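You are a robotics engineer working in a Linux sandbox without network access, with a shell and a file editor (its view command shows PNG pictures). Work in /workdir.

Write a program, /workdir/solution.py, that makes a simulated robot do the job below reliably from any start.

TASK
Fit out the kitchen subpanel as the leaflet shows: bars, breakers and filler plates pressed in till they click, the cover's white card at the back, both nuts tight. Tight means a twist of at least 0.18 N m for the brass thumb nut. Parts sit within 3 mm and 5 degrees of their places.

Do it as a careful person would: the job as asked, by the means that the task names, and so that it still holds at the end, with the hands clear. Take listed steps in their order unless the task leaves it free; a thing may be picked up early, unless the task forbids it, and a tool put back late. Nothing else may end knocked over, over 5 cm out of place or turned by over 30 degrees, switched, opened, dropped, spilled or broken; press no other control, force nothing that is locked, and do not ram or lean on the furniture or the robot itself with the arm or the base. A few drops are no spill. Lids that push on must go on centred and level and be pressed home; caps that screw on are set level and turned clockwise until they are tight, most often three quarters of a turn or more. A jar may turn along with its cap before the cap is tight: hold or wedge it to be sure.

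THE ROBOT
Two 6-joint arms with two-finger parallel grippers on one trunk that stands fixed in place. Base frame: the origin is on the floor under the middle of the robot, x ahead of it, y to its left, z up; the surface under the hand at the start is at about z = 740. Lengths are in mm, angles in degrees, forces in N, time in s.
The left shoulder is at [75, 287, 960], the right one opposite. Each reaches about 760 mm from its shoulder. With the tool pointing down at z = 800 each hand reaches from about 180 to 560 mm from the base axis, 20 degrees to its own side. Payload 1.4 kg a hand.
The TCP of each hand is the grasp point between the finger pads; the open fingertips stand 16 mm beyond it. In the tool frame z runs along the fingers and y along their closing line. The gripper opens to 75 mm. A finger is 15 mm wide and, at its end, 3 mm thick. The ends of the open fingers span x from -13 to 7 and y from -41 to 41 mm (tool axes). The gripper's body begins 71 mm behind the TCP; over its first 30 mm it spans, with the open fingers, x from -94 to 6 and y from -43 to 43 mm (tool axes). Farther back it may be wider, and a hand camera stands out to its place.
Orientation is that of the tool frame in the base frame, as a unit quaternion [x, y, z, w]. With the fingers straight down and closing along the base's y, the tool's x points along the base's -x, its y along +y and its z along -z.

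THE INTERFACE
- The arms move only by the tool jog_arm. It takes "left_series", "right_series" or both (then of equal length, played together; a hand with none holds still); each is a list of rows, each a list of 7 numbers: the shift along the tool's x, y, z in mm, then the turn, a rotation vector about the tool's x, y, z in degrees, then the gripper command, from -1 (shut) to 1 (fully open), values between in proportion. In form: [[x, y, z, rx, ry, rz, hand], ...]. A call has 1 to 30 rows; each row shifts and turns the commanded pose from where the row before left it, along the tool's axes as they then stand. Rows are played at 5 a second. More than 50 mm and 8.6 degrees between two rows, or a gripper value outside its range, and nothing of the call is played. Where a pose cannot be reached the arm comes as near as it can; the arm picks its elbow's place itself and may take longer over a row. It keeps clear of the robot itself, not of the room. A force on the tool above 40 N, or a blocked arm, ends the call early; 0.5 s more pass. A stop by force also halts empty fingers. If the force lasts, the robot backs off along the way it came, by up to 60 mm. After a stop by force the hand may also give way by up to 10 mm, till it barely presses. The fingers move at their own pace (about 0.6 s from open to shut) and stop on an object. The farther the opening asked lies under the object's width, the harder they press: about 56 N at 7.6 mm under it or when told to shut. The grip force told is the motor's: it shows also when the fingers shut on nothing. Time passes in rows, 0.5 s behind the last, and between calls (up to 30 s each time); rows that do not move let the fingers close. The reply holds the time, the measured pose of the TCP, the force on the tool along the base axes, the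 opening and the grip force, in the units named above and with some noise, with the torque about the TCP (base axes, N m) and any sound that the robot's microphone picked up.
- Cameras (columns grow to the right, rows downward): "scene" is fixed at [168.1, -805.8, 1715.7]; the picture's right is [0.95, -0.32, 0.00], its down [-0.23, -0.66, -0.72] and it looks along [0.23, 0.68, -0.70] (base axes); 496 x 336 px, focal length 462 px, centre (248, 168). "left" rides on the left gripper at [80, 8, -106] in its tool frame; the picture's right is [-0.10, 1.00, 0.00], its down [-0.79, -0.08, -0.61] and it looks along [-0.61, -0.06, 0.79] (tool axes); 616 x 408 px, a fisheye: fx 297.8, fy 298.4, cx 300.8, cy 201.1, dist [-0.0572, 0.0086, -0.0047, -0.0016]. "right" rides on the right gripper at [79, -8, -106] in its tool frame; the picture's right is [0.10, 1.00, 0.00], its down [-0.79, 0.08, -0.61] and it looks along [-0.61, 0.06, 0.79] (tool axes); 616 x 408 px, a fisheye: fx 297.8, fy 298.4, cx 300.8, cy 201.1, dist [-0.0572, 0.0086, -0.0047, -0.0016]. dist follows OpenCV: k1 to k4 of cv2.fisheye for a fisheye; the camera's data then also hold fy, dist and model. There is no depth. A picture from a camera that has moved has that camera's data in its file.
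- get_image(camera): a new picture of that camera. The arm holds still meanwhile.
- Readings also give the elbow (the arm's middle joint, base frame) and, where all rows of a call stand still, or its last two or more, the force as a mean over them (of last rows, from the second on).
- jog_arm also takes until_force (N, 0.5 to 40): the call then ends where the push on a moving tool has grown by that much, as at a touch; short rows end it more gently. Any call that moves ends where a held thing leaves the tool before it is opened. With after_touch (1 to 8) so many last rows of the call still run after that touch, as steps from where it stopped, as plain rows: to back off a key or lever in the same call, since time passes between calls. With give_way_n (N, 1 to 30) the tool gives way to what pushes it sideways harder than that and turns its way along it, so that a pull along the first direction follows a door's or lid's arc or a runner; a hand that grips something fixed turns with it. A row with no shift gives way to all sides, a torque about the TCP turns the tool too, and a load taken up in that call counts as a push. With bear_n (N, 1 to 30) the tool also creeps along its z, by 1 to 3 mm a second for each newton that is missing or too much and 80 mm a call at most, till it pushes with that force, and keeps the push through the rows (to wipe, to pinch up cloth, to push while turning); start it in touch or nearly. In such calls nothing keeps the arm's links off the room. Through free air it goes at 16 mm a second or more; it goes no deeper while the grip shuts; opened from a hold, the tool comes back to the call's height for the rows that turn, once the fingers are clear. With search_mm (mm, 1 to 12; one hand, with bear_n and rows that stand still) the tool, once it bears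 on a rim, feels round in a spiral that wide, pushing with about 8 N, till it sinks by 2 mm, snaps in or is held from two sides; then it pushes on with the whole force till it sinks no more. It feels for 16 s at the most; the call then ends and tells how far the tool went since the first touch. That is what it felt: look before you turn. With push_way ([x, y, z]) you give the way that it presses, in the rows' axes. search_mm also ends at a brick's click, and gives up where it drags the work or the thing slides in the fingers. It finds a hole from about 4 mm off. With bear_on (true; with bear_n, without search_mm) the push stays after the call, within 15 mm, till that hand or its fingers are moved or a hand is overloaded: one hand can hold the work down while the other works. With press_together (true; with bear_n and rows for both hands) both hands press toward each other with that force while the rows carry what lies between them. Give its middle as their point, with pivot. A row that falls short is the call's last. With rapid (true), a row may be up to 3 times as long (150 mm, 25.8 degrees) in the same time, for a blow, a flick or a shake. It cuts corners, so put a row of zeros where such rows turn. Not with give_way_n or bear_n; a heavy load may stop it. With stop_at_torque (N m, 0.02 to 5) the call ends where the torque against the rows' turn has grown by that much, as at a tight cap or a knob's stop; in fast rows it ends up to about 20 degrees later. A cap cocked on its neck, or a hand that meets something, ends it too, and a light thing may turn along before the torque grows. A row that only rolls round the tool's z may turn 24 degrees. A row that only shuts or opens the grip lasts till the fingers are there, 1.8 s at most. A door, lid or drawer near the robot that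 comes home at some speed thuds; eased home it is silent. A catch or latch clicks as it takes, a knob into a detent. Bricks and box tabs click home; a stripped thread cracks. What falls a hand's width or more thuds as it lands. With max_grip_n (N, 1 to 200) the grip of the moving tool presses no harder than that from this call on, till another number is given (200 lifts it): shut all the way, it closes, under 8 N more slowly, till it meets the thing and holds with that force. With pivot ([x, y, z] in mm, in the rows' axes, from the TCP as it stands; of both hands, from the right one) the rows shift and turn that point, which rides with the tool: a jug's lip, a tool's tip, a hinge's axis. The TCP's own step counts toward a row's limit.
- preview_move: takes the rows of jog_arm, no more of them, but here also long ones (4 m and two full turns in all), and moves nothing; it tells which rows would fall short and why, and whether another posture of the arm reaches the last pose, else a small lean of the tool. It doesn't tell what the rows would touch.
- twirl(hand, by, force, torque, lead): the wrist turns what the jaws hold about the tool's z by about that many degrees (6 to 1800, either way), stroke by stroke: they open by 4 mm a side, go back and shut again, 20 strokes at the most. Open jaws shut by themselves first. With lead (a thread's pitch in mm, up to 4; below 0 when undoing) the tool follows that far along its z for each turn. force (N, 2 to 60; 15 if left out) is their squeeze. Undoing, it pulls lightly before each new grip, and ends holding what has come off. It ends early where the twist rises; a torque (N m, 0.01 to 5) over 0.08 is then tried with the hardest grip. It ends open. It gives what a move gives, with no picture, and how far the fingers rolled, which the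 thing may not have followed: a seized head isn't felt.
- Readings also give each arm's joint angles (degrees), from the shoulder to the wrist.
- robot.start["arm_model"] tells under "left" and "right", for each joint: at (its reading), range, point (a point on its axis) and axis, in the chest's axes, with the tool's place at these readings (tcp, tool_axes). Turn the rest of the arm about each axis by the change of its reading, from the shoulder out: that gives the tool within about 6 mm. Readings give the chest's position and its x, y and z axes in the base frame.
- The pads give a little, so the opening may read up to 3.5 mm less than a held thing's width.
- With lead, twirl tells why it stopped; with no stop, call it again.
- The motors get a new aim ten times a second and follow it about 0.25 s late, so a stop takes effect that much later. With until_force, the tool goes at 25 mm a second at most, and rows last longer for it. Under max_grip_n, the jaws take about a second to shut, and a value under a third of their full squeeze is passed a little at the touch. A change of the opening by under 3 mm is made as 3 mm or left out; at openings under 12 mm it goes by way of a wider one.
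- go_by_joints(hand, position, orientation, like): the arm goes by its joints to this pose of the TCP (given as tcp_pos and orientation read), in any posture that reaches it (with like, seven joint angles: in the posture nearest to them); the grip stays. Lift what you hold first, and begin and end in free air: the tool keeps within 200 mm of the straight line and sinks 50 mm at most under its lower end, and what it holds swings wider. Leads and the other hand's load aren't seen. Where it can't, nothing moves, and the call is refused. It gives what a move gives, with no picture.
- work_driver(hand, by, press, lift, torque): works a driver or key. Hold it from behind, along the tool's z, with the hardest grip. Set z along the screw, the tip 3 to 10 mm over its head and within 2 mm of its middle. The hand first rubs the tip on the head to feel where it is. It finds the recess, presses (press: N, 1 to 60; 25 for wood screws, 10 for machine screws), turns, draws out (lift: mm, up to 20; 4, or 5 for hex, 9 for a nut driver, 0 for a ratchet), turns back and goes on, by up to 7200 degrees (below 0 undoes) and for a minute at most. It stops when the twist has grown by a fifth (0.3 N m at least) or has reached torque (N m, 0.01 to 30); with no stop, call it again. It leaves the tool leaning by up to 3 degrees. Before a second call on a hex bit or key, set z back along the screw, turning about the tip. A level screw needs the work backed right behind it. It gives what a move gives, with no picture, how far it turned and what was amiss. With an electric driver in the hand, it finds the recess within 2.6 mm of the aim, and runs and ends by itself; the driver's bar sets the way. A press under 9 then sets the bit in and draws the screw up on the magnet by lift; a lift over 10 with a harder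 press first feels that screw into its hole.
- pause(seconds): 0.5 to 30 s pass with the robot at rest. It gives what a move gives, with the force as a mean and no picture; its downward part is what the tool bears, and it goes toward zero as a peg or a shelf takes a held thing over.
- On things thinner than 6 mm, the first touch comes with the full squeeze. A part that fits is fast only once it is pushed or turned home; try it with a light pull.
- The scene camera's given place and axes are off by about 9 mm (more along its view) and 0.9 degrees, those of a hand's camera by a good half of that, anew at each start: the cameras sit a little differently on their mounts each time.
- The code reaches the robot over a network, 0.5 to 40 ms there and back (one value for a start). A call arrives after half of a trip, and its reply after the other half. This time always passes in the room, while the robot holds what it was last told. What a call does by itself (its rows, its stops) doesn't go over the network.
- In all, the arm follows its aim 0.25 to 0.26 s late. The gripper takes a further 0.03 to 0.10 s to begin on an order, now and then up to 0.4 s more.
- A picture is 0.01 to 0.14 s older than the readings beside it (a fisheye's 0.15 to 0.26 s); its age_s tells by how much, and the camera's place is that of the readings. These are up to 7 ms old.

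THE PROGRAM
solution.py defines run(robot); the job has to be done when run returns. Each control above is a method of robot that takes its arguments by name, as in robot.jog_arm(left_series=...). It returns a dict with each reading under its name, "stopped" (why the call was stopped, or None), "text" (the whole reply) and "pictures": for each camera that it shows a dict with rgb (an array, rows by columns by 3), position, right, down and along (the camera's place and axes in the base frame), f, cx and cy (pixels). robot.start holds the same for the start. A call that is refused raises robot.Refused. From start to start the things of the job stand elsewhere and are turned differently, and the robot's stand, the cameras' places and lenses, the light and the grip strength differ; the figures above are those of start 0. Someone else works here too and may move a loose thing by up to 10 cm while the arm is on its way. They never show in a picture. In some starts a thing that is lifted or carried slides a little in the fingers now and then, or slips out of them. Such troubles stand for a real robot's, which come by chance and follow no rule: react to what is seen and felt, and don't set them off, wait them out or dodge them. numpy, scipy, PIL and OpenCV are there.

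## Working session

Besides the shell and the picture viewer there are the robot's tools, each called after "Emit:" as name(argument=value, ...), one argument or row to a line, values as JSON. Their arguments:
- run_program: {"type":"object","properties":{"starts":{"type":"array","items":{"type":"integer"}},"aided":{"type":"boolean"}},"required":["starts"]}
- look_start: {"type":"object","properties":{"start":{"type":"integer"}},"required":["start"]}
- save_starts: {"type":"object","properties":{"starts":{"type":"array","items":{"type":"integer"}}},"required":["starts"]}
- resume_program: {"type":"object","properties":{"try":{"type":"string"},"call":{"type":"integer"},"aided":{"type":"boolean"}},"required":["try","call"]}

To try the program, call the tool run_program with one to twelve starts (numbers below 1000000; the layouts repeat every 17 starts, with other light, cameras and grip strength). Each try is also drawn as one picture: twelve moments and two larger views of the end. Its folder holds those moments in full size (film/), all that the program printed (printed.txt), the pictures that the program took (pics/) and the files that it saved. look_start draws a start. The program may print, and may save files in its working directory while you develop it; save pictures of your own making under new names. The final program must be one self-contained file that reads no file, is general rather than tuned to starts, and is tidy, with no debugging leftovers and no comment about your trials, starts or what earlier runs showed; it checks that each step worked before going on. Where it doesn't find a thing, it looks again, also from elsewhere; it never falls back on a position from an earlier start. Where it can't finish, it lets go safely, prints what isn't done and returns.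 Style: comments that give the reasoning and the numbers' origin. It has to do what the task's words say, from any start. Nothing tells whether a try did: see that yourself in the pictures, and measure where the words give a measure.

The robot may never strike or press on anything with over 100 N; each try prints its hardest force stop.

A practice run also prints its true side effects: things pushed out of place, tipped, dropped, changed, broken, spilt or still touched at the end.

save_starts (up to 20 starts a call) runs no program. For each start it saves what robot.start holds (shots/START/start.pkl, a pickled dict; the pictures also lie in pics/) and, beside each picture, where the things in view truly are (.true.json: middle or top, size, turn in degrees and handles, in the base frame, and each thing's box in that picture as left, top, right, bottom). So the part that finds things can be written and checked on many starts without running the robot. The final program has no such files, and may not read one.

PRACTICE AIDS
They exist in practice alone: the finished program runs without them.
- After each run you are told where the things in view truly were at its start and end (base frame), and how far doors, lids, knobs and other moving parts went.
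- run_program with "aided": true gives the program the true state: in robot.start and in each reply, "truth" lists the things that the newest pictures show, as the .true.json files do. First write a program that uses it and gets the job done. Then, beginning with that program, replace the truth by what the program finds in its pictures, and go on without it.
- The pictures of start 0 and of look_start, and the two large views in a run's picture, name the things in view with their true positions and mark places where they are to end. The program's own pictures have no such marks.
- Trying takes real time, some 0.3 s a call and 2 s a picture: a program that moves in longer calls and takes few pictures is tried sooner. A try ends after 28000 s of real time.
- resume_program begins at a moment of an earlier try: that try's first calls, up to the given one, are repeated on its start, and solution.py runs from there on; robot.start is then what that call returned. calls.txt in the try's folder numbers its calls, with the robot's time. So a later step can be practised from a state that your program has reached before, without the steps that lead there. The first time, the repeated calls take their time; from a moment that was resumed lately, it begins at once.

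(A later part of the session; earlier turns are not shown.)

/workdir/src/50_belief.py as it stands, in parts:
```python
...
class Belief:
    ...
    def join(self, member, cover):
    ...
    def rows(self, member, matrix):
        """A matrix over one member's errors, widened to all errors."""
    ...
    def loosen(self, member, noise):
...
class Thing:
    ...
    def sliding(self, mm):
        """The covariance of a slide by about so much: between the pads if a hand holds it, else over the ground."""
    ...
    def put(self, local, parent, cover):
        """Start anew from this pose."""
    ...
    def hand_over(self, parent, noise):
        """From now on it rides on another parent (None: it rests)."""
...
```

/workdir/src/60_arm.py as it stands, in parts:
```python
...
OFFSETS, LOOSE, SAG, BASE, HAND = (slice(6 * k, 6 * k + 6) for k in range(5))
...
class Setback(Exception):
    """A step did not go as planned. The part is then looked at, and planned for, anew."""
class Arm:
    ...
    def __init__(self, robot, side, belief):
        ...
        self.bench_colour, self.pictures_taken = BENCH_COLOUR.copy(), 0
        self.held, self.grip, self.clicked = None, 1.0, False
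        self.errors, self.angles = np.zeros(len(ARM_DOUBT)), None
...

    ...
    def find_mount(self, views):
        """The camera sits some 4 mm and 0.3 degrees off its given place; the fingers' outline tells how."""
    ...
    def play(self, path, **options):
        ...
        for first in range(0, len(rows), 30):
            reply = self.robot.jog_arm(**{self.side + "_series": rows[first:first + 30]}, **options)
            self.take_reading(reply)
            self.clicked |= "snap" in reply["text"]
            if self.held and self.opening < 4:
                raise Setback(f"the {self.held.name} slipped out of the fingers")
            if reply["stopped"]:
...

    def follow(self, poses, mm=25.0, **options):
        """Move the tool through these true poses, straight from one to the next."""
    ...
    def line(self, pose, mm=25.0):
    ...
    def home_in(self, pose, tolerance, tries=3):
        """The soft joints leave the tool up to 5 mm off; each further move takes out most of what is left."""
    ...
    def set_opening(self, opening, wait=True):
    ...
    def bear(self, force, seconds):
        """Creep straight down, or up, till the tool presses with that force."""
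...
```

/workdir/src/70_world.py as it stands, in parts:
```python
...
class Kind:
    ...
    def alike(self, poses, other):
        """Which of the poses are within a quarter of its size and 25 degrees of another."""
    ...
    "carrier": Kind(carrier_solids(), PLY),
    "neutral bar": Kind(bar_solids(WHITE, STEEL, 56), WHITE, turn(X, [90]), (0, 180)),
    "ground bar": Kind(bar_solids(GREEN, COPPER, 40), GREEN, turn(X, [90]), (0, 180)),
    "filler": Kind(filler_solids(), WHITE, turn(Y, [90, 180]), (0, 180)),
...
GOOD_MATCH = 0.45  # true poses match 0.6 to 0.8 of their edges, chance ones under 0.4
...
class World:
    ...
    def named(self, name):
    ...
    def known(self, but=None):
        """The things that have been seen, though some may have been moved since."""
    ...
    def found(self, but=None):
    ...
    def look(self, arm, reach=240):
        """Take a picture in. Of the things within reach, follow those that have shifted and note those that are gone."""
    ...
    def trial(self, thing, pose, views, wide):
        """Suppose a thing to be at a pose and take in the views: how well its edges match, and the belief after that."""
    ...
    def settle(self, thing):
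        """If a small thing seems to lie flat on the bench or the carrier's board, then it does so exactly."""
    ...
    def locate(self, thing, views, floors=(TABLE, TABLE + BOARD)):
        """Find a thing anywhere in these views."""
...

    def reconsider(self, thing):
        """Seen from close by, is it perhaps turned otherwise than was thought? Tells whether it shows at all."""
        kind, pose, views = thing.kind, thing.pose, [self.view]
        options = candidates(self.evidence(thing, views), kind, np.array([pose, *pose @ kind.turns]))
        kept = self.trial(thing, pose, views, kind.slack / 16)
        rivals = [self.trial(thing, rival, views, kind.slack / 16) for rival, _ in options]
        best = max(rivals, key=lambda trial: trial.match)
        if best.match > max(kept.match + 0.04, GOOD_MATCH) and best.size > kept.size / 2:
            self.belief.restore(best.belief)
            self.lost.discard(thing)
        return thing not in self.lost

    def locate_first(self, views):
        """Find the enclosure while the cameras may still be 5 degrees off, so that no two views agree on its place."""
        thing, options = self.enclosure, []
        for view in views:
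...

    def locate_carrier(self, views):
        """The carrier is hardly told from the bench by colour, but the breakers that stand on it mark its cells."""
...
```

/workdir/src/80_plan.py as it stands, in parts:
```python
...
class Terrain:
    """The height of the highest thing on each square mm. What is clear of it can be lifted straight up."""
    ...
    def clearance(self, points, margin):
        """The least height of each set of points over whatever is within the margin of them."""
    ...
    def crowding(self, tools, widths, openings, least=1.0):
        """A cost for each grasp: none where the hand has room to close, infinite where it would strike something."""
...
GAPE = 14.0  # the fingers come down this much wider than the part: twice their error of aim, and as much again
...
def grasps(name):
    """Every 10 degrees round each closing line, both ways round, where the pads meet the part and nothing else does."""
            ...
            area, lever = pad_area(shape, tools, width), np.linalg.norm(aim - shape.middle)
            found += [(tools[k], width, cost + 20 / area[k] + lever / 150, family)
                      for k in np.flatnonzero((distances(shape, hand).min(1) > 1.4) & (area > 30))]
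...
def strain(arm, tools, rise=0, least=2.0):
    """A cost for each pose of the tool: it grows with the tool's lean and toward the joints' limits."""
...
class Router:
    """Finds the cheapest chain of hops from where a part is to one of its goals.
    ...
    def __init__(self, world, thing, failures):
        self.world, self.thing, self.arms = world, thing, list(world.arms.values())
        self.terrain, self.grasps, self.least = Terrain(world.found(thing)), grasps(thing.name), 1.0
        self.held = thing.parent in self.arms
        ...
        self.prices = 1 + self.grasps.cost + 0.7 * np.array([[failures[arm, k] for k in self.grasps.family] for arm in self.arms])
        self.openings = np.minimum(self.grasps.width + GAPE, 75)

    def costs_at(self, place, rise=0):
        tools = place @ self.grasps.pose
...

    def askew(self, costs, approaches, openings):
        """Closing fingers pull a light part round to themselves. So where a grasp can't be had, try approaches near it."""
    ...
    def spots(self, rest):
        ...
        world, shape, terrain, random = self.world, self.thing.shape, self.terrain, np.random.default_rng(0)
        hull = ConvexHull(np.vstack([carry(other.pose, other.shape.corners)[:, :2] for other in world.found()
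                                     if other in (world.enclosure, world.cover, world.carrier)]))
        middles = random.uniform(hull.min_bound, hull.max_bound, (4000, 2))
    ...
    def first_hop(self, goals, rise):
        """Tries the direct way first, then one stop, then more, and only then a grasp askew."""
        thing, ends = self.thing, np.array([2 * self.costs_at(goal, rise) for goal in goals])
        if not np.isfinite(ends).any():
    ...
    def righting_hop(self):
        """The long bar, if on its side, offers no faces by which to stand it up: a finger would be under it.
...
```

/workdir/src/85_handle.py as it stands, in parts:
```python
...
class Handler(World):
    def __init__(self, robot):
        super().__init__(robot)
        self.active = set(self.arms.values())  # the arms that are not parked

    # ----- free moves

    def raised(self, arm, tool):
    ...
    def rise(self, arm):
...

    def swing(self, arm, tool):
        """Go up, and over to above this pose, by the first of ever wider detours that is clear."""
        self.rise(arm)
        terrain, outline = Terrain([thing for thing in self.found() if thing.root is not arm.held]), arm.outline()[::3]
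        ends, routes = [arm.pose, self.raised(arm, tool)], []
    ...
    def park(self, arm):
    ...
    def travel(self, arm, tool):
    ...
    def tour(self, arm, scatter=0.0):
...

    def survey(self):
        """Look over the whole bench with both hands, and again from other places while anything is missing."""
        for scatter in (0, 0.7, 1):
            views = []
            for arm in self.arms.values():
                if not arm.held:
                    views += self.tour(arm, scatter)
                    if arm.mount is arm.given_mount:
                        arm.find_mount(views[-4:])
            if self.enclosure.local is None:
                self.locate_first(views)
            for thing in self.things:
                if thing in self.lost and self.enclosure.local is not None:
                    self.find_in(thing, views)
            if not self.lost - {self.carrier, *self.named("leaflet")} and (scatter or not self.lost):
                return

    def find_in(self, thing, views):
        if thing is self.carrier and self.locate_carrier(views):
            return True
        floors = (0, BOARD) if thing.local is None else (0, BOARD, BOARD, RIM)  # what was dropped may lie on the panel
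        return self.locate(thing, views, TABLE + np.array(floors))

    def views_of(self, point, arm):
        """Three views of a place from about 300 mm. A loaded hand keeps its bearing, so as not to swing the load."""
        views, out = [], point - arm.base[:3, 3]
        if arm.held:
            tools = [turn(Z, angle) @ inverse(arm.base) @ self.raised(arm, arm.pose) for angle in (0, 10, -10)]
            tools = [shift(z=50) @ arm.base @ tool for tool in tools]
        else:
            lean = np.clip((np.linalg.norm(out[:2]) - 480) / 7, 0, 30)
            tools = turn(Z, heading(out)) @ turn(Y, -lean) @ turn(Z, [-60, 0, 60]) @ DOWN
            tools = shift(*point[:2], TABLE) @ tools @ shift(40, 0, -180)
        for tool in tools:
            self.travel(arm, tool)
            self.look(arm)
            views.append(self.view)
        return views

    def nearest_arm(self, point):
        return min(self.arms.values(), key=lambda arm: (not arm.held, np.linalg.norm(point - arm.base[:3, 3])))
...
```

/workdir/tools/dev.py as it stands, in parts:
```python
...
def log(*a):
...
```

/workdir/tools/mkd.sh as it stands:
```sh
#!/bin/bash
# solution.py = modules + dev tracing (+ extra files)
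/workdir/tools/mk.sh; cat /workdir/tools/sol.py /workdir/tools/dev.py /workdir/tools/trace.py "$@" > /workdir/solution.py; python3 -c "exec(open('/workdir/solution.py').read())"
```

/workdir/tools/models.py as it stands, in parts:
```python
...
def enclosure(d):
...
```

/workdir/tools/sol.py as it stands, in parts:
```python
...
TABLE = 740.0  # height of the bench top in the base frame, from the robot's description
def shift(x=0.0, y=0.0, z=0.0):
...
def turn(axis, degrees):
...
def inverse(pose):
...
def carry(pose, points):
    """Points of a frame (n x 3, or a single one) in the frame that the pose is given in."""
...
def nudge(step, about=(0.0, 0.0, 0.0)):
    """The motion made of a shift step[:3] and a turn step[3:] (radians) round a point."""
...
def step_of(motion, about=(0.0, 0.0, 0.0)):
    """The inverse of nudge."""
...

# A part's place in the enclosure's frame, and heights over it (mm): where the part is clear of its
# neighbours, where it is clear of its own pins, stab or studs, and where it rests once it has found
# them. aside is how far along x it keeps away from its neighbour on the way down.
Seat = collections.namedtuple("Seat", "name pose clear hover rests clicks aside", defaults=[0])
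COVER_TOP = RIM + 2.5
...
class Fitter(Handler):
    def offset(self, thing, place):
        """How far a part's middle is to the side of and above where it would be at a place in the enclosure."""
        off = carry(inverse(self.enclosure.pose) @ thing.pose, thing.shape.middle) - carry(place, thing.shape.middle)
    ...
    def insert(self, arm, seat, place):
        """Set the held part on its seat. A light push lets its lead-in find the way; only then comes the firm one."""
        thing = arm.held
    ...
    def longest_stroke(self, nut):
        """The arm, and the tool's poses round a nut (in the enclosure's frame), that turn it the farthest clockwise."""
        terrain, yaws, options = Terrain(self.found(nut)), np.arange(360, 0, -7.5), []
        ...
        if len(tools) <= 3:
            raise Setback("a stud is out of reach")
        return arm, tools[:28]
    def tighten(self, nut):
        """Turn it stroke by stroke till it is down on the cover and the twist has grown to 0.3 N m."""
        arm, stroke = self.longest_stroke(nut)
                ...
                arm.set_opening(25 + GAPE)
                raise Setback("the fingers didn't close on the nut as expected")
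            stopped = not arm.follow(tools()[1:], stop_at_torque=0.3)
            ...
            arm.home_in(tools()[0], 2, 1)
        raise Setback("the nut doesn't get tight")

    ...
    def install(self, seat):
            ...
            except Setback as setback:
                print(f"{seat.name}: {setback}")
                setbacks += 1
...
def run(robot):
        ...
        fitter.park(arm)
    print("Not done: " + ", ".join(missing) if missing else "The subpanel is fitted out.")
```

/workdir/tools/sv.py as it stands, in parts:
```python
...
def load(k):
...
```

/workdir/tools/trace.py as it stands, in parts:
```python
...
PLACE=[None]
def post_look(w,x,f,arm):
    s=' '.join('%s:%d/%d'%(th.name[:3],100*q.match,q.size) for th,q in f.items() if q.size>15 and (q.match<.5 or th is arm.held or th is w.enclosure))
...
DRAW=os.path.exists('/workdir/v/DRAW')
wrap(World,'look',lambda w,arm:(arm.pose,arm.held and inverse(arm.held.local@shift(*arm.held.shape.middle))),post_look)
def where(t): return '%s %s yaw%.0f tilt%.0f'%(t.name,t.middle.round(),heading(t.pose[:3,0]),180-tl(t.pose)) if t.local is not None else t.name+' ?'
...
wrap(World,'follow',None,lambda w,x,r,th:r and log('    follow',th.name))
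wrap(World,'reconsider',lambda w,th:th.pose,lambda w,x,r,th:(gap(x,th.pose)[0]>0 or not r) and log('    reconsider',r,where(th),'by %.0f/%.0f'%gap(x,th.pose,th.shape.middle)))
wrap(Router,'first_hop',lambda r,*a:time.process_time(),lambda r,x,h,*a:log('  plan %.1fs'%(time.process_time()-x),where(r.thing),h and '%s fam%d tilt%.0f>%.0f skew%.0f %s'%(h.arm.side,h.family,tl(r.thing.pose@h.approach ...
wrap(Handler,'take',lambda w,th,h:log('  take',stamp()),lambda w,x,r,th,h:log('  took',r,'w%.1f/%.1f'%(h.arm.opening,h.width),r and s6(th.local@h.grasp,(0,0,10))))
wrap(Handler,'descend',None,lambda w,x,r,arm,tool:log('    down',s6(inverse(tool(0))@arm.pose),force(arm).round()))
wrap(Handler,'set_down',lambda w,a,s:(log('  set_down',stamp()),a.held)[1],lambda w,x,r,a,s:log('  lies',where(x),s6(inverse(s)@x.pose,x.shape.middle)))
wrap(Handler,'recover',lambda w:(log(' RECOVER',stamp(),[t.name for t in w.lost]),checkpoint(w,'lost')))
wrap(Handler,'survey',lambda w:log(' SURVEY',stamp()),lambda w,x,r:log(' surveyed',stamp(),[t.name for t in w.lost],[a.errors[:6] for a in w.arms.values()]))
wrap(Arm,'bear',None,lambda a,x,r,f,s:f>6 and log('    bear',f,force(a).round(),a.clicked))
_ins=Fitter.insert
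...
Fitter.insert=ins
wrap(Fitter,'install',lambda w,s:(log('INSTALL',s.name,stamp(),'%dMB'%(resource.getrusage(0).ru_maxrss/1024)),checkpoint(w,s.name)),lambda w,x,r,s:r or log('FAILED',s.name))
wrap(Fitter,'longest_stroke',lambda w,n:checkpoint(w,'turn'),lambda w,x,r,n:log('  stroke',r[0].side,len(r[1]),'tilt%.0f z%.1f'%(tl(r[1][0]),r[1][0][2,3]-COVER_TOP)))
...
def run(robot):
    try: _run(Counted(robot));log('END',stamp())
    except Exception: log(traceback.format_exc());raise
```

```bash
cd /workdir; cp -r src src_bak1; python3 - <<'EOF'
import re
p='src/85_handle.py'; s=open(p).read()
a=s.index('    def swing(self, arm, tool):')
s=s.replace("Terrain([thing for thing in self.found() if thing.root is not arm.held])","Terrain([thing for thing in self.known() if thing.root is not arm.held])")
s=s[:s.index('    def survey(self):')]+'''    def survey(self):
        """Look over the whole bench with both hands, and again from other places while anything is missing."""
        for scatter in (0, 0.7, 1):
            views = []
            for arm in self.arms.values():
                if not arm.held:
                    views += self.tour(arm, scatter)
                    if arm.mount is arm.given_mount:
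                        arm.find_mount(views[-4:])
            if self.enclosure.local is None:
                self.locate_first(views)
            for thing in self.things:
                if thing in self.lost and self.enclosure.local is not None:
                    self.find_in(thing, views)
            if not self.lost - {self.carrier, *self.named("leaflet")} and (scatter or not self.lost):
                break
        self.sought = set(self.lost)

    def find_in(self, thing, views):
        if thing is self.carrier and self.locate_carrier(views):
            return True
        floors = (0, BOARD) if thing.local is None else (0, BOARD, BOARD, RIM)  # what was dropped may lie on the panel
        return self.locate(thing, views, TABLE + np.array(floors))

    def views_of(self, point):
        """Three views of a place from about 300 mm. A loaded hand keeps its bearing, so as not to swing the load."""
        arm, views = self.nearest_arm(point), []
        out = point - arm.base[:3, 3]
        if arm.held:
            tools = [turn(Z, angle) @ inverse(arm.base) @ self.raised(arm, arm.pose) for angle in (0, 10, -10)]
            tools = [shift(z=50) @ arm.base @ tool for tool in tools]
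        else:
            lean = np.clip((np.linalg.norm(out[:2]) - 480) / 7, 0, 30)
            tools = turn(Z, heading(out)) @ turn(Y, -lean) @ turn(Z, [-60, 0, 60]) @ DOWN
            tools = shift(*point[:2], TABLE) @ tools @ shift(40, 0, -180)
        for tool in tools:
            self.travel(arm, tool)
            self.look(arm, 400)
            views.append(self.view)
        return views

    def nearest_arm(self, point):
        return min(self.arms.values(), key=lambda arm: (not arm.held, np.linalg.norm(point - arm.base[:3, 3])))

    def recover(self):
        """Find what has newly been lost: near where it was last, else anywhere on the bench."""
        self.sought &= self.lost
        for thing in self.known():
            if thing in self.lost - self.sought:
                views = self.views_of(thing.middle)
                for other in self.known():
                    if other in self.lost:
                        self.find_in(other, views)
        if self.lost - self.sought - {self.carrier, *self.named("leaflet")}:
            self.survey()
        self.sought = set(self.lost)

    def check(self, arm, needed):
        """Look, and give up the present step if the thing that it needs has been moved."""
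        self.look(arm)
        if needed in self.lost:
            raise Setback(f"the {needed.name} isn't where it was")

    # ----- taking and leaving

    def descend(self, arm, tool, needed=None):
        """From above down to the pose that the function gives for a height of 0, looking on the way."""
        arm.line(tool(24))
        self.check(arm, needed)
        arm.line(tool(5))
        arm.line(tool(0))
        if arm.home_in(tool(0), 1.6, 2) > 5:
            raise Setback("the hand didn't get down")

    def take(self, thing, hop):
        """Pick the thing up. Gives False, with nothing touched, if a close look shows that the plan has to change."""
        arm, planned = hop.arm, thing.pose
        self.rise(arm)
        arm.set_opening(hop.opening, wait=False)
        self.travel(arm, planned @ hop.approach)
        self.belief.loosen(thing, thing.sliding(1.0))
        self.look(arm)
        if not thing.kind.large:
            self.reconsider(thing)
            self.settle(thing)
        if self.lost - self.sought or np.greater(gap(planned @ hop.approach, thing.pose @ hop.approach), (6, 8)).any():
            return False
        self.descend(arm, lambda height: shift(z=height) @ thing.pose @ hop.approach, thing)
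        # Closing, the pads centre the part and lay it along them; in their own plane it stays as it was.
        step = step_of(inverse(arm.pose) @ thing.pose @ hop.grasp, (0, 0, 10)) * (1, 0, 1, 0, 1, 0)
        skew = gap(hop.grasp, hop.approach)[1]
        arm.set_opening(0)
        width = arm.opening
        if width < 4 or abs(width + 0.7 - hop.width) > 3 + skew:
            self.belief.loosen(thing, thing.sliding(3))
            arm.set_opening(hop.opening)
            raise Setback(f"the fingers closed to {width:.0f} mm on the {thing.name}, not {hop.width:.0f}")
        arm.held, arm.taken_at, thing.as_gripped = thing, arm.pose, None
        thing.put(nudge(step, (0, 0, 10)) @ inverse(hop.grasp), arm, spread(skew / 6, skew / 4))
        self.belief.loosen(thing, thing.sliding(2 if thing.kind.large else 0.9))
        self.rise(arm)
        self.look(arm)
        if skew > 5 or self.fit(self.view, thing, thing.pose, thing.sliding(0.5)).match < 0.35:
            self.reconsider(thing)
            thing.as_gripped = thing.local
        return True

    def let_go(self, arm, parent=None):
        thing, arm.held = arm.held, None
        thing.hand_over(parent, spread(1, np.degrees(1.5 / thing.shape.radius)))
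        arm.set_opening(arm.opening + GAPE)

    def set_down(self, arm, spot):
        thing = arm.held
        self.travel(arm, spot @ inverse(thing.local))
        self.look(arm)
        self.descend(arm, lambda height: shift(z=height - 1) @ spot @ inverse(thing.local))
        self.let_go(arm)
        arm.line(arm.pose @ shift(z=-20))
        self.rise(arm)
        self.look(arm)
        if thing in self.lost and not thing.kind.large:
            self.reconsider(thing)
        self.settle(thing)

    def put_back(self, arm):
        """Leave the held part where it was taken, feeling for the ground, since it may have turned in the hand."""
        self.travel(arm, arm.taken_at)
        arm.line(shift(z=25) @ arm.taken_at)
        arm.bear(3, 2.6)
        arm.bear(1, 1)
        self.lost.add(arm.held)
        self.let_go(arm)
        self.rise(arm)


'''
s=s.replace('''        self.active = set(self.arms.values())  # the arms that are not parked
''','''        self.active = set(self.arms.values())  # the arms that are not parked
        self.sought = set()  # lost things that have been looked for in vain
''')
open(p,'w').write(s)

p='src/60_arm.py'; s=open(p).read()
s=s.replace("self.held, self.grip, self.clicked = None, 1.0, False","self.held, self.taken_at, self.grip, self.clicked = None, None, 1.0, False")
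s=s.replace('''            reply = self.robot.jog_arm(**{self.side + "_series": rows[first:first + 30]}, **options)
''','''            try:
                reply = self.robot.jog_arm(**{self.side + "_series": rows[first:first + 30]}, **options)
            except self.robot.Refused as refusal:
                raise Setback(f"a move was refused: {refusal}") from None
''')
open(p,'w').write(s)

p='src/70_world.py'; s=open(p).read()
old=s[s.index('    def reconsider(self, thing):'):s.index('    def locate_first')]
new='''    def reconsider(self, thing):
        """Seen from close by, is it perhaps turned otherwise than was thought? Edges and colours must both say so."""
        kind, pose, views = thing.kind, thing.pose, [self.view]
        evidence = self.evidence(thing, views)
        options = candidates(evidence, kind, np.array([pose, *pose @ kind.turns]))
        gain = ranked(evidence, kind.shape, [pose], 1200)[1][0]
        kept = self.trial(thing, pose, views, thing.sliding(0.8) + spread(0.3, 0.3))
        rivals = [self.trial(thing, rival, views, kind.slack / 16) for rival, more in options
                  if more > gain + abs(gain) / 10 and (kept.match < GOOD_MATCH or not kind.alike(rival, pose))]
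        best = max(rivals, key=lambda trial: trial.match, default=kept)
        if best.match > max(kept.match + 0.05, GOOD_MATCH) and best.size > kept.size / 2:
            self.belief.restore(best.belief)
            self.lost.discard(thing)

'''
s=s.replace(old,new)
open(p,'w').write(s)

p='src/80_plan.py'; s=open(p).read()
s=s.replace("lever / 150","lever / 80")
s=s.replace("Terrain(world.found(thing)), grasps(thing.name), 1.0","Terrain(world.known(thing)), grasps(thing.name), 1.0")
s=s.replace("for other in world.found()\n","for other in world.known()\n")
s=s.replace('''        self.openings = np.minimum(self.grasps.width + GAPE, 75)
''','''        self.openings = np.minimum(self.grasps.width + GAPE, 75)
        self.regrasp = self.held and failures[thing.parent, -1] > 0
''')
s=s.replace('''    def askew(self, costs''','''    def costs_to_fit(self, goal, rise):
        """At its seat the hand's lean counts double, and the camera should see the part over the walls."""
        sight = carry(goal @ self.grasps.pose, np.linspace(self.arms[0].mount[:3, 3] * (1, 0, 1), (12, 0, -8), 40))
        costs = 2 * self.costs_at(goal, rise) + 0.3 * (self.terrain.clearance(sight, Terrain.TIGHT) < 0)
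        costs[:, -1] += np.inf if self.regrasp else 0
        return costs

    def askew(self, costs''')
s=s.replace("np.array([2 * self.costs_at(goal, rise) for goal in goals])","np.array([self.costs_to_fit(goal, rise) for goal in goals])")
open(p,'w').write(s)
EOF
cat > src/90_job.py <<'EOF'
# ---------------------------------------------------------------------------------------------
# The job
# ---------------------------------------------------------------------------------------------

# A part's place in the enclosure's frame, and heights over it (mm): where the part is clear of its
# neighbours, where it is 4 mm clear of its own pins, stab or studs, and where it rests once it has found them.
Seat = collections.namedtuple("Seat", "name pose clear hover rests clicks")
COVER_TOP = RIM + 2.5
BREAKER_SLOTS = {1.5: "black", 3: "red", 4: "red", 5: "yellow", 7: "blue", 8: "green", 9: "blue"}  # as the leaflet shows
FILLER_SLOTS = (6, 10)
NUT_RESTS = 5.5  # height at which a nut meets its stud's thread, whose pitch is 1 mm


def leaflet_steps(way):
    """The seats, step by step; way (1 or -1) is the direction in which the row of breakers grows."""
    def slot(number, height):
        return shift((number - 5.5) * SLOT_PITCH, 0, height)

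    return [
        [Seat("neutral bar", shift(0, 66, 4), 26, 12, 1.3, True), Seat("ground bar", shift(0, -66, 4), 26, 12, 1.3, True)],
        [Seat(BREAKER_SLOTS[number] + " breaker", slot(number, 8.5), 72, 13, 1.3, True)
         for number in sorted(BREAKER_SLOTS)[::way]],
        [Seat("cover", shift(z=RIM), 34, 20, 0, False)],
        [Seat("nut", shift(*k * STUD, COVER_TOP), 31, 17, NUT_RESTS, False) for k in (-1, 1)],
        [Seat("filler", slot(number, COVER_TOP - 7), 32, 18, 1.3, True) for number in FILLER_SLOTS],
    ]


class Fitter(Handler):
    def offset(self, thing, place):
        """How far a part's middle is to the side of and above where it would be at a place in the enclosure."""
        off = carry(inverse(self.enclosure.pose) @ thing.pose, thing.shape.middle) - carry(place, thing.shape.middle)
        return np.linalg.norm(off[:2]), off[Z]

    def over(self, arm, place, height, aside=0):
        """The tool's pose that holds the part so high over its place."""
        return self.enclosure.pose @ shift(aside, 0, height) @ place @ inverse(arm.held.local)

    def line_up(self, arm, place, hover):
        """Come down in stairs, correcting at each: friction lets a small move land true only while the arm keeps sinking."""
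        for attempt in range(3):
            if attempt:
                arm.line(self.over(arm, place, hover + 18))
            for height in hover + np.array([8, 4, 0]):
                arm.line(self.over(arm, place, height))
                self.check(arm, self.enclosure)
                aside, lean = self.offset(arm.held, place)[0], gap(arm.pose, self.over(arm, place, height))[1]
                if height < hover + 8 and aside < 0.8 + 0.3 * attempt and lean < 1.2 + 0.3 * attempt:
                    return

    def insert(self, arm, seat, place):
        """Set the held part on its seat. A light push lets its lead-in find the way; only then comes the firm one."""
        thing, hover = arm.held, seat.hover
        # Breakers stand 1.4 mm apart. One comes down 4 mm away from its neighbour; between two, it is lined up over them.
        apart = [other.local[X, 3] - place[X, 3] for other in self.named("breaker") if other.parent is self.enclosure]
        sides = [np.sign(x) for x in apart if abs(x) < 30 and seat.name.endswith("breaker")]
        aside, hover = -4 * sum(sides), 62 if len(sides) == 2 else seat.hover
        self.travel(arm, self.over(arm, place, seat.clear, aside))
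        self.check(arm, self.enclosure)
        arm.line(self.over(arm, place, seat.clear, aside))
        self.check(arm, self.enclosure)
        if aside:
            arm.home_in(self.over(arm, place, seat.clear - 4, aside), 2.5, 1)
            arm.line(self.over(arm, place, hover + 12, aside))
            self.check(arm, self.enclosure)
        arm.clicked = False
        # What is seen may be a millimetre off, so further tries aim a little to each side.
        for x, y, force in ((0, 0, 26), (0, 0, 30), (1.3, 0, 30), (-1.3, 0, 30), (0, 1.3, 30), (0, -1.3, 30)):
            self.line_up(arm, shift(x, y) @ place, hover)
            arm.bear(5, 1 + self.offset(thing, place)[1] / 15)
            self.belief.loosen(self.enclosure, self.enclosure.sliding(0.3))
            self.check(arm, self.enclosure)
            aside, height = self.offset(thing, place)
            if seat.clicks and not arm.clicked and aside < 3 and height < seat.rests + 6:
                arm.bear(force, 2.4)
                self.belief.loosen(self.enclosure, self.enclosure.sliding(1))
                arm.bear(1, 2)
            else:
                arm.bear(1, 1.2)
            if arm.clicked if seat.clicks else aside < 3 and height < seat.rests + 4:
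                return self.leave_seated(arm, seat, place)
            arm.line(shift(z=hover + 18 - height) @ arm.pose)
        return False

    def leave_seated(self, arm, seat, place):
        """Let go and look. A click vouches for a part; any other counts as loose again unless it is seen to sit."""
        thing = arm.held
        self.let_go(arm, self.enclosure)
        place = place @ shift(z=0 if seat.clicks else seat.rests)
        thing.put(place, self.enclosure, spread(0.4, np.degrees(0.5 / thing.shape.radius)))
        arm.line(shift(z=30) @ arm.pose)
        self.rise(arm)
        fit = self.look(arm)[thing]
        if not seat.clicks and fit.size > 20 and fit.match < 0.35:
            thing.hand_over(None, thing.sliding(3))
            self.lost.add(thing)
        return True

    def longest_stroke(self, nut):
        """The arm, and the tool's poses round a nut (in the enclosure's frame), that turn it the farthest clockwise."""
        terrain, yaws, options = Terrain(self.known(nut)), np.arange(360, 0, -7.5), []
        table = grasps("nut")
        for grasp in table.pose[(table.family == 0) & (table.pose[:, Z, Z] < -0.6)]:
            tools = shift(*nut.local[:2, 3], COVER_TOP) @ turn(Z, yaws) @ grasp
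            free = terrain.crowding(self.enclosure.pose @ tools, np.full(len(yaws), 25.2), np.full(len(yaws), 25.2 + GAPE), 3) < np.inf
            for arm in self.arms.values():
                fine = free & (strain(arm, self.enclosure.pose @ tools, NUT_RESTS, 2.5) < np.inf)
                runs = np.cumprod([np.roll(fine, -k) for k in range(len(yaws) - 1)], 0).sum(0)
                options.append((runs.max() + 10 * -grasp[Z, Z] - grasp[Z, 3] / 3, arm, np.roll(tools, -runs.argmax(), 0)[:runs.max()]))
        _, arm, tools = max(options, key=lambda option: option[0] if len(option[2]) > 3 else -99)
        if len(tools) <= 3:
            raise Setback("a stud is out of reach")
        return arm, tools[:28]

    def tighten(self, nut):
        """Turn it stroke by stroke till it is down on the cover and the twist has grown to 0.3 N m."""
        arm, stroke = self.longest_stroke(nut)

        def tools(lift=0):
            return list(self.enclosure.pose @ shift(z=lift + max(nut.local[Z, 3] - COVER_TOP, 0)) @ stroke)

        self.rise(arm)
        arm.set_opening(25 + GAPE, wait=False)
        self.travel(arm, tools()[0])
        self.check(arm, self.enclosure)
        self.descend(arm, lambda height: tools(height)[0], self.enclosure)
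        degrees, spare = 7.5 * (len(stroke) - 1), 500
        for _ in range(int(3600 / degrees) + 4):
            arm.set_opening(0)
            if abs(arm.opening - 24.7) > 3:
                arm.set_opening(25 + GAPE)
                raise Setback("the fingers didn't close on the nut as expected")
            stopped = not arm.follow(tools()[1:], stop_at_torque=0.3)
            arm.set_opening(25 + GAPE)
            reached = np.argmin([gap(arm.pose, tool)[1] for tool in tools()])
            nut.local = shift(z=-min(7.5 * reached / 360, max(nut.local[Z, 3] - COVER_TOP, 0))) @ nut.local
            self.belief.loosen(nut, spread([0, 0, 0.3], 0))
            self.belief.loosen(self.enclosure, self.enclosure.sliding(0.5))
            self.check(arm, self.enclosure)
            if nut.local[Z, 3] < COVER_TOP + 0.9:
                spare -= degrees
                if stopped and spare < 0:
                    return
            arm.follow(tools()[reached::-1])
            arm.home_in(tools()[0], 2, 1)
        raise Setback("the nut doesn't get tight")

    def next_hop(self, thing, seat, failures):
        router = Router(self, thing, failures)
        hop = router.first_hop(self.enclosure.pose @ seat.pose @ thing.kind.sameness, seat.clear - 14)
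        if hop is None and thing.name.endswith("bar") and thing.pose[Z, Z] < 0.5:
            hop = router.righting_hop()
        return hop

    def advance(self, thing, seat, hop, failures):
        """Do the next half of a hop: take the part, or bring it. A grasp that fails gets dearer for the next plan."""
        arm = hop.arm
        if thing.parent is None:
            failures[arm, hop.family] += 1
            failures[arm, hop.family] -= 1 if not self.take(thing, hop) else 0.7
            failures[arm, -1] = 0
        elif hop.final:
            places = seat.pose @ thing.kind.sameness
            if not self.insert(arm, seat, min(places, key=lambda place: gap(self.enclosure.pose @ place, hop.target)[1])):
                failures[arm, -1] = 1
                raise Setback("it doesn't go home")
        else:
            self.set_down(arm, hop.target)

    def choose_part(self, seat, failures):
        """The part for a seat, with its next hop: the one in hand, else the nearest loose one that can be brought."""
        held = [arm.held for arm in self.arms.values() if arm.held]
        loose = [thing for thing in self.named(seat.name) if thing.parent is None and thing not in self.lost]
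        for thing in held or sorted(loose, key=lambda thing: np.linalg.norm(thing.middle - self.enclosure.middle)):
            if hop := self.next_hop(thing, seat, failures):
                return thing, hop
        for thing in held:
            self.put_back(thing.parent)
        for thing in () if held else loose:  # perhaps it was misjudged from afar
            self.lost.add(thing)
            self.find_in(thing, self.views_of(thing.middle))
        if not loose + held:
            self.survey()
        raise Setback("no way to bring it to its place")

    def install(self, seat, patience):
        """Tells whether the seat got its part within so many setbacks."""
        failures, thing = collections.Counter(), None
        for _ in range(30):
            try:
                if self.enclosure in self.lost or not any(arm.held for arm in self.arms.values()):
                    self.recover()
                if self.enclosure in self.lost:
                    self.sought.discard(self.enclosure)
                    raise Setback("the enclosure isn't found")
                if thing is None or thing.parent is not self.enclosure:
                    thing, hop = self.choose_part(seat, failures)
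                    self.advance(thing, seat, hop, failures)
                if thing.parent is self.enclosure:
                    if seat.name == "nut":
                        self.tighten(thing)
                    return True
            except Setback as setback:
                print(f"{seat.name}: {setback}")
                self.note_drops()
                patience -= 1
                if patience < 0:
                    break
        self.empty_hands()
        return False

    def note_drops(self):
        for arm in self.arms.values():
            if arm.held and arm.opening < 4:
                self.lost.add(arm.held)
                self.let_go(arm)

    def empty_hands(self):
        for arm in self.arms.values():
            for _ in range(3):
                try:
                    if arm.held:
                        self.put_back(arm)
                except Setback:
                    self.note_drops()

    def work(self):
        """Gives the seats that are left empty. Within a step the order is free, so a part that is hemmed in may wait."""
        self.survey()
        if self.enclosure in self.lost:
            return sum(leaflet_steps(1), [])
        outward = self.enclosure.middle - self.nearest_arm(self.enclosure.middle).base[:3, 3]
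        steps = leaflet_steps(1 if outward[:2] @ self.enclosure.pose[:2, X] > 0 else -1)
        while steps:
            for patience in (3, 6):
                steps[0] = [seat for seat in steps[0] if not self.install(seat, patience)]
            if steps[0]:
                break
            steps.pop(0)
        return sum(steps, [])


def run(robot):
    fitter = Fitter(robot)
    missing = fitter.work()
    for arm in fitter.arms.values():
        fitter.park(arm)
    print("Not done: " + ", ".join(seat.name for seat in missing) if missing else "The subpanel is fitted out.")
EOF
python3 - <<'EOF'
p='/workdir/tools/trace.py'; s=open(p).read()
s=s.replace("def post_look(w,x,f,arm):","def post_look(w,x,f,arm,*a):")
s=s.replace("wrap(World,'look',lambda w,arm:(arm.pose,arm.held and inverse(arm.held.local@shift(*arm.held.shape.middle))),post_look)","wrap(World,'look',lambda w,arm,*a:(arm.pose,arm.held and inverse(arm.held.local@shift(*arm.held.shape.middle)),checkpoint(w,'look')),post_look)")
s=s.replace("(gap(x,th.pose)[0]>0 or not r) and log('    reconsider',r,where(th)","(gap(x,th.pose)[0]>0.01 or th in w.lost) and log('    reconsider',th in w.lost,where(th)")
s=s.replace("lambda w,x,r,arm,tool:log('    down'","lambda w,x,r,arm,tool,*a:log('    down'")
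s=s.replace("wrap(Handler,'recover',lambda w:(log(' RECOVER',stamp(),[t.name for t in w.lost]),checkpoint(w,'lost')))","wrap(Handler,'recover',lambda w:w.lost-w.sought and (log(' RECOVER',stamp(),[t.name for t in w.lost]),checkpoint(w,'lost')))")
s=s.replace("[a.errors[:6] for a in w.arms.values()]","[(a.errors[:6],np.degrees(a.errors[BASE][3:5])) for a in w.arms.values()]")
s=s.replace("wrap(Fitter,'install',lambda w,s:(","wrap(Fitter,'install',lambda w,s,p:(").replace("lambda w,x,r,s:r or log('FAILED',s.name))","lambda w,x,r,s,p:r or log('FAILED',s.name))")
s=s.replace("wrap(Arm,'bear',None,lambda a,x,r,f,s:f>6 and log('    bear',f,force(a).round(),a.clicked))","wrap(Arm,'bear',None,lambda a,x,r,f,s:f>2 and log('    bear',f,force(a).round(),a.clicked))\nwrap(Handler,'put_back',lambda w,a:log('  PUT BACK',stamp()))")
s=s.replace("log('END',stamp())","log('END',stamp(),[(a.errors[:6],np.degrees(a.errors[BASE][3:5])) for a in W[0].arms.values()])")
open(p,'w').write(s)
EOF
ls v/DRAW; tools/mkd.sh; du -sh runs; df -h /workdir | tail -1; ls -la runs/021_start5/ck* | head -3
```

```text
v/DRAW
934M	runs
/dev/vda        252G  2.6G   79G   4% /
-rw-r--r-- 1 agent agent 201877 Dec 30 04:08 runs/021_start5/ck_0030_neutralbar.pkl
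-rw-r--r-- 1 agent agent 201905 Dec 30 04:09 runs/021_start5/ck_0033_lost.pkl
-rw-r--r-- 1 agent agent 201890 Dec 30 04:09 runs/021_start5/ck_0049_lost.pkl
```

Emit:
run_program(
  starts=[1,5],
  aided=true,
)

```text
start 1: the program ran to its end; ended at 6260 s after 2918 calls; force stops 1, the hardest at 40 N; side effects: none; picture: runs/025_start1/film.png
truly, at the start (base frame, mm): subpanel enclosure middle [355.0, 49.0, 775.0], turned 3.0 degrees; subpanel cover middle [388.0, 440.0, 753.0], turned -18.0 degrees; black double breaker middle [295.0, -127.0, 782.0], turned -90.0 degrees; red single breaker middle [405.0, -117.0, 782.0], turned -90.0 degrees; red single breaker middle [295.0, -250.0, 782.0], turned -90.0 degrees; yellow single breaker middle [405.0, -223.0, 782.0], turned -90.0 degrees; blue single breaker middle [295.0, -195.0, 782.0], turned -90.0 degrees; green single breaker middle [405.0, -170.0, 782.0], turned -90.0 degrees; blue single breaker middle [295.0, -305.0, 782.0], turned -90.0 degrees; white neutral bar middle [480.0, -168.0, 761.0], turned -90.0 degrees; green ground bar middle [553.0, -248.0, 756.0], turned -154.0 degrees; white filler plate middle [397.0, -270.0, 756.0], turned -90.0 degrees; white filler plate middle [397.0, -320.0, 756.0], turned -90.0 degrees; brass thumb nut middle [497.0, -312.0, 757.0], turned -168.0 degrees; brass thumb nut middle [544.0, 5.0, 748.0], turned 57.0 degrees; breaker carrier middle [390.0, -215.0, 748.0], turned -90.0 degrees
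truly, at the end (base frame, mm): subpanel enclosure middle [355.0, 49.0, 775.0], turned 3.0 degrees; subpanel cover middle [354.0, 48.0, 808.0], turned 3.0 degrees; black double breaker middle [279.0, 45.0, 782.0], turned 3.0 degrees; red single breaker middle [308.0, 46.0, 782.0], turned 3.0 degrees; red single breaker middle [327.0, 47.0, 782.0], turned 2.0 degrees; yellow single breaker middle [346.0, 48.0, 782.0], turned 3.0 degrees; blue single breaker middle [383.0, 50.0, 782.0], turned 2.0 degrees; green single breaker middle [402.0, 51.0, 782.0], turned 3.0 degrees; blue single breaker middle [421.0, 52.0, 782.0], turned 2.0 degrees; white filler plate middle [332.0, 2.0, 804.0], turned -68.0 degrees; white filler plate middle [397.0, -320.0, 756.0], turned -90.0 degrees; brass thumb nut middle [247.0, -37.0, 805.0], turned 53.0 degrees; brass thumb nut middle [463.0, 135.0, 805.0], turned 69.0 degrees; breaker carrier middle [390.0, -215.0, 748.0], turned -90.0 degrees
ground bar: no way to bring it to its place
ground bar: the fingers closed to 62 mm on the ground bar, not 60
red breaker: stopped in row 1 (right hand): the force on the tool passed its limit at 40 N (the readings are from after the stop); the commanded pose is now the measured one
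nut: the enclosure isn't where it was
nut: the enclosure isn't found
filler: it doesn't go home
filler: it doesn't go home
filler: it doesn't go home
filler: the enclosure isn't found
filler: the enclosure isn't found
filler: the enclosure isn't found
filler: the enclosure isn't found
filler: the enclosure isn't found
filler: the enclosure isn't found
filler: the enclosure isn't found
filler: the enclosure isn't found
filler: the enclosure isn't found
filler: the enclosure isn't found
filler: the enclosure isn't found
filler: the enclosure isn't found
filler: the enclosure isn't found
filler: the enclosure isn't found
filler: the enclosure isn't found
filler: the enclosure isn't found
filler: the enclosure isn't found
filler: the enclosure isn't found
filler: the enclosure isn't found
Not done: filler, filler

start 5: the program ran to its end; ended at 1330 s after 842 calls; force stops 1, the hardest at 54 N; side effects: none; picture: runs/025_start5/film.png
truly, at the start (base frame, mm): subpanel enclosure middle [364.0, 141.0, 775.0], turned -82.0 degrees; subpanel cover middle [406.0, 430.0, 753.0], turned -176.0 degrees; black double breaker middle [295.0, -77.0, 782.0], turned -90.0 degrees; red single breaker middle [405.0, -67.0, 782.0], turned -90.0 degrees; red single breaker middle [295.0, -200.0, 782.0], turned -90.0 degrees; yellow single breaker middle [405.0, -173.0, 782.0], turned -90.0 degrees; blue single breaker middle [295.0, -145.0, 782.0], turned -90.0 degrees; green single breaker middle [405.0, -120.0, 782.0], turned -90.0 degrees; blue single breaker middle [295.0, -255.0, 782.0], turned -90.0 degrees; white neutral bar middle [480.0, -118.0, 761.0], turned -90.0 degrees; green ground bar middle [555.0, -204.0, 755.0], turned -63.0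 degrees; white filler plate middle [397.0, -220.0, 756.0], turned -90.0 degrees; white filler plate middle [397.0, -270.0, 756.0], turned -90.0 degrees; brass thumb nut middle [474.0, -241.0, 757.0], turned -116.0 degrees; brass thumb nut middle [540.0, -18.0, 748.0], turned -45.0 degrees; breaker carrier middle [390.0, -165.0, 748.0], turned -90.0 degrees
truly, at the end (base frame, mm): subpanel enclosure middle [364.0, 141.0, 775.0], turned -82.0 degrees; subpanel cover middle [365.0, 140.0, 808.0], turned -82.0 degrees; black double breaker middle [353.0, 216.0, 782.0], turned -82.0 degrees; red single breaker middle [357.0, 188.0, 782.0], turned -81.0 degrees; red single breaker middle [360.0, 169.0, 782.0], turned -82.0 degrees; yellow single breaker middle [363.0, 150.0, 782.0], turned -82.0 degrees; blue single breaker middle [368.0, 113.0, 782.0], turned -82.0 degrees; green single breaker middle [371.0, 94.0, 782.0], turned -83.0 degrees; blue single breaker middle [374.0, 75.0, 782.0], turned -82.0 degrees; white filler plate middle [366.0, 131.0, 799.0], turned -82.0 degrees; white filler plate middle [377.0, 56.0, 799.0], turned -82.0 degrees; brass thumb nut middle [459.0, 41.0, 805.0], turned -102.0 degrees; brass thumb nut middle [269.0, 240.0, 805.0], turned -147.0 degrees; breaker carrier middle [390.0, -165.0, 748.0], turned -90.0 degrees
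ground bar: the fingers closed to 62 mm on the ground bar, not 60
ground bar: the fingers closed to 62 mm on the ground bar, not 60
ground bar: the hand didn't get down
yellow breaker: stopped in row 11 (right hand): the force on the tool passed its limit at 54 N (the readings are from after the stop); the commanded pose is now the measured one
nut: the hand didn't get down
The subpanel is fitted out.
```

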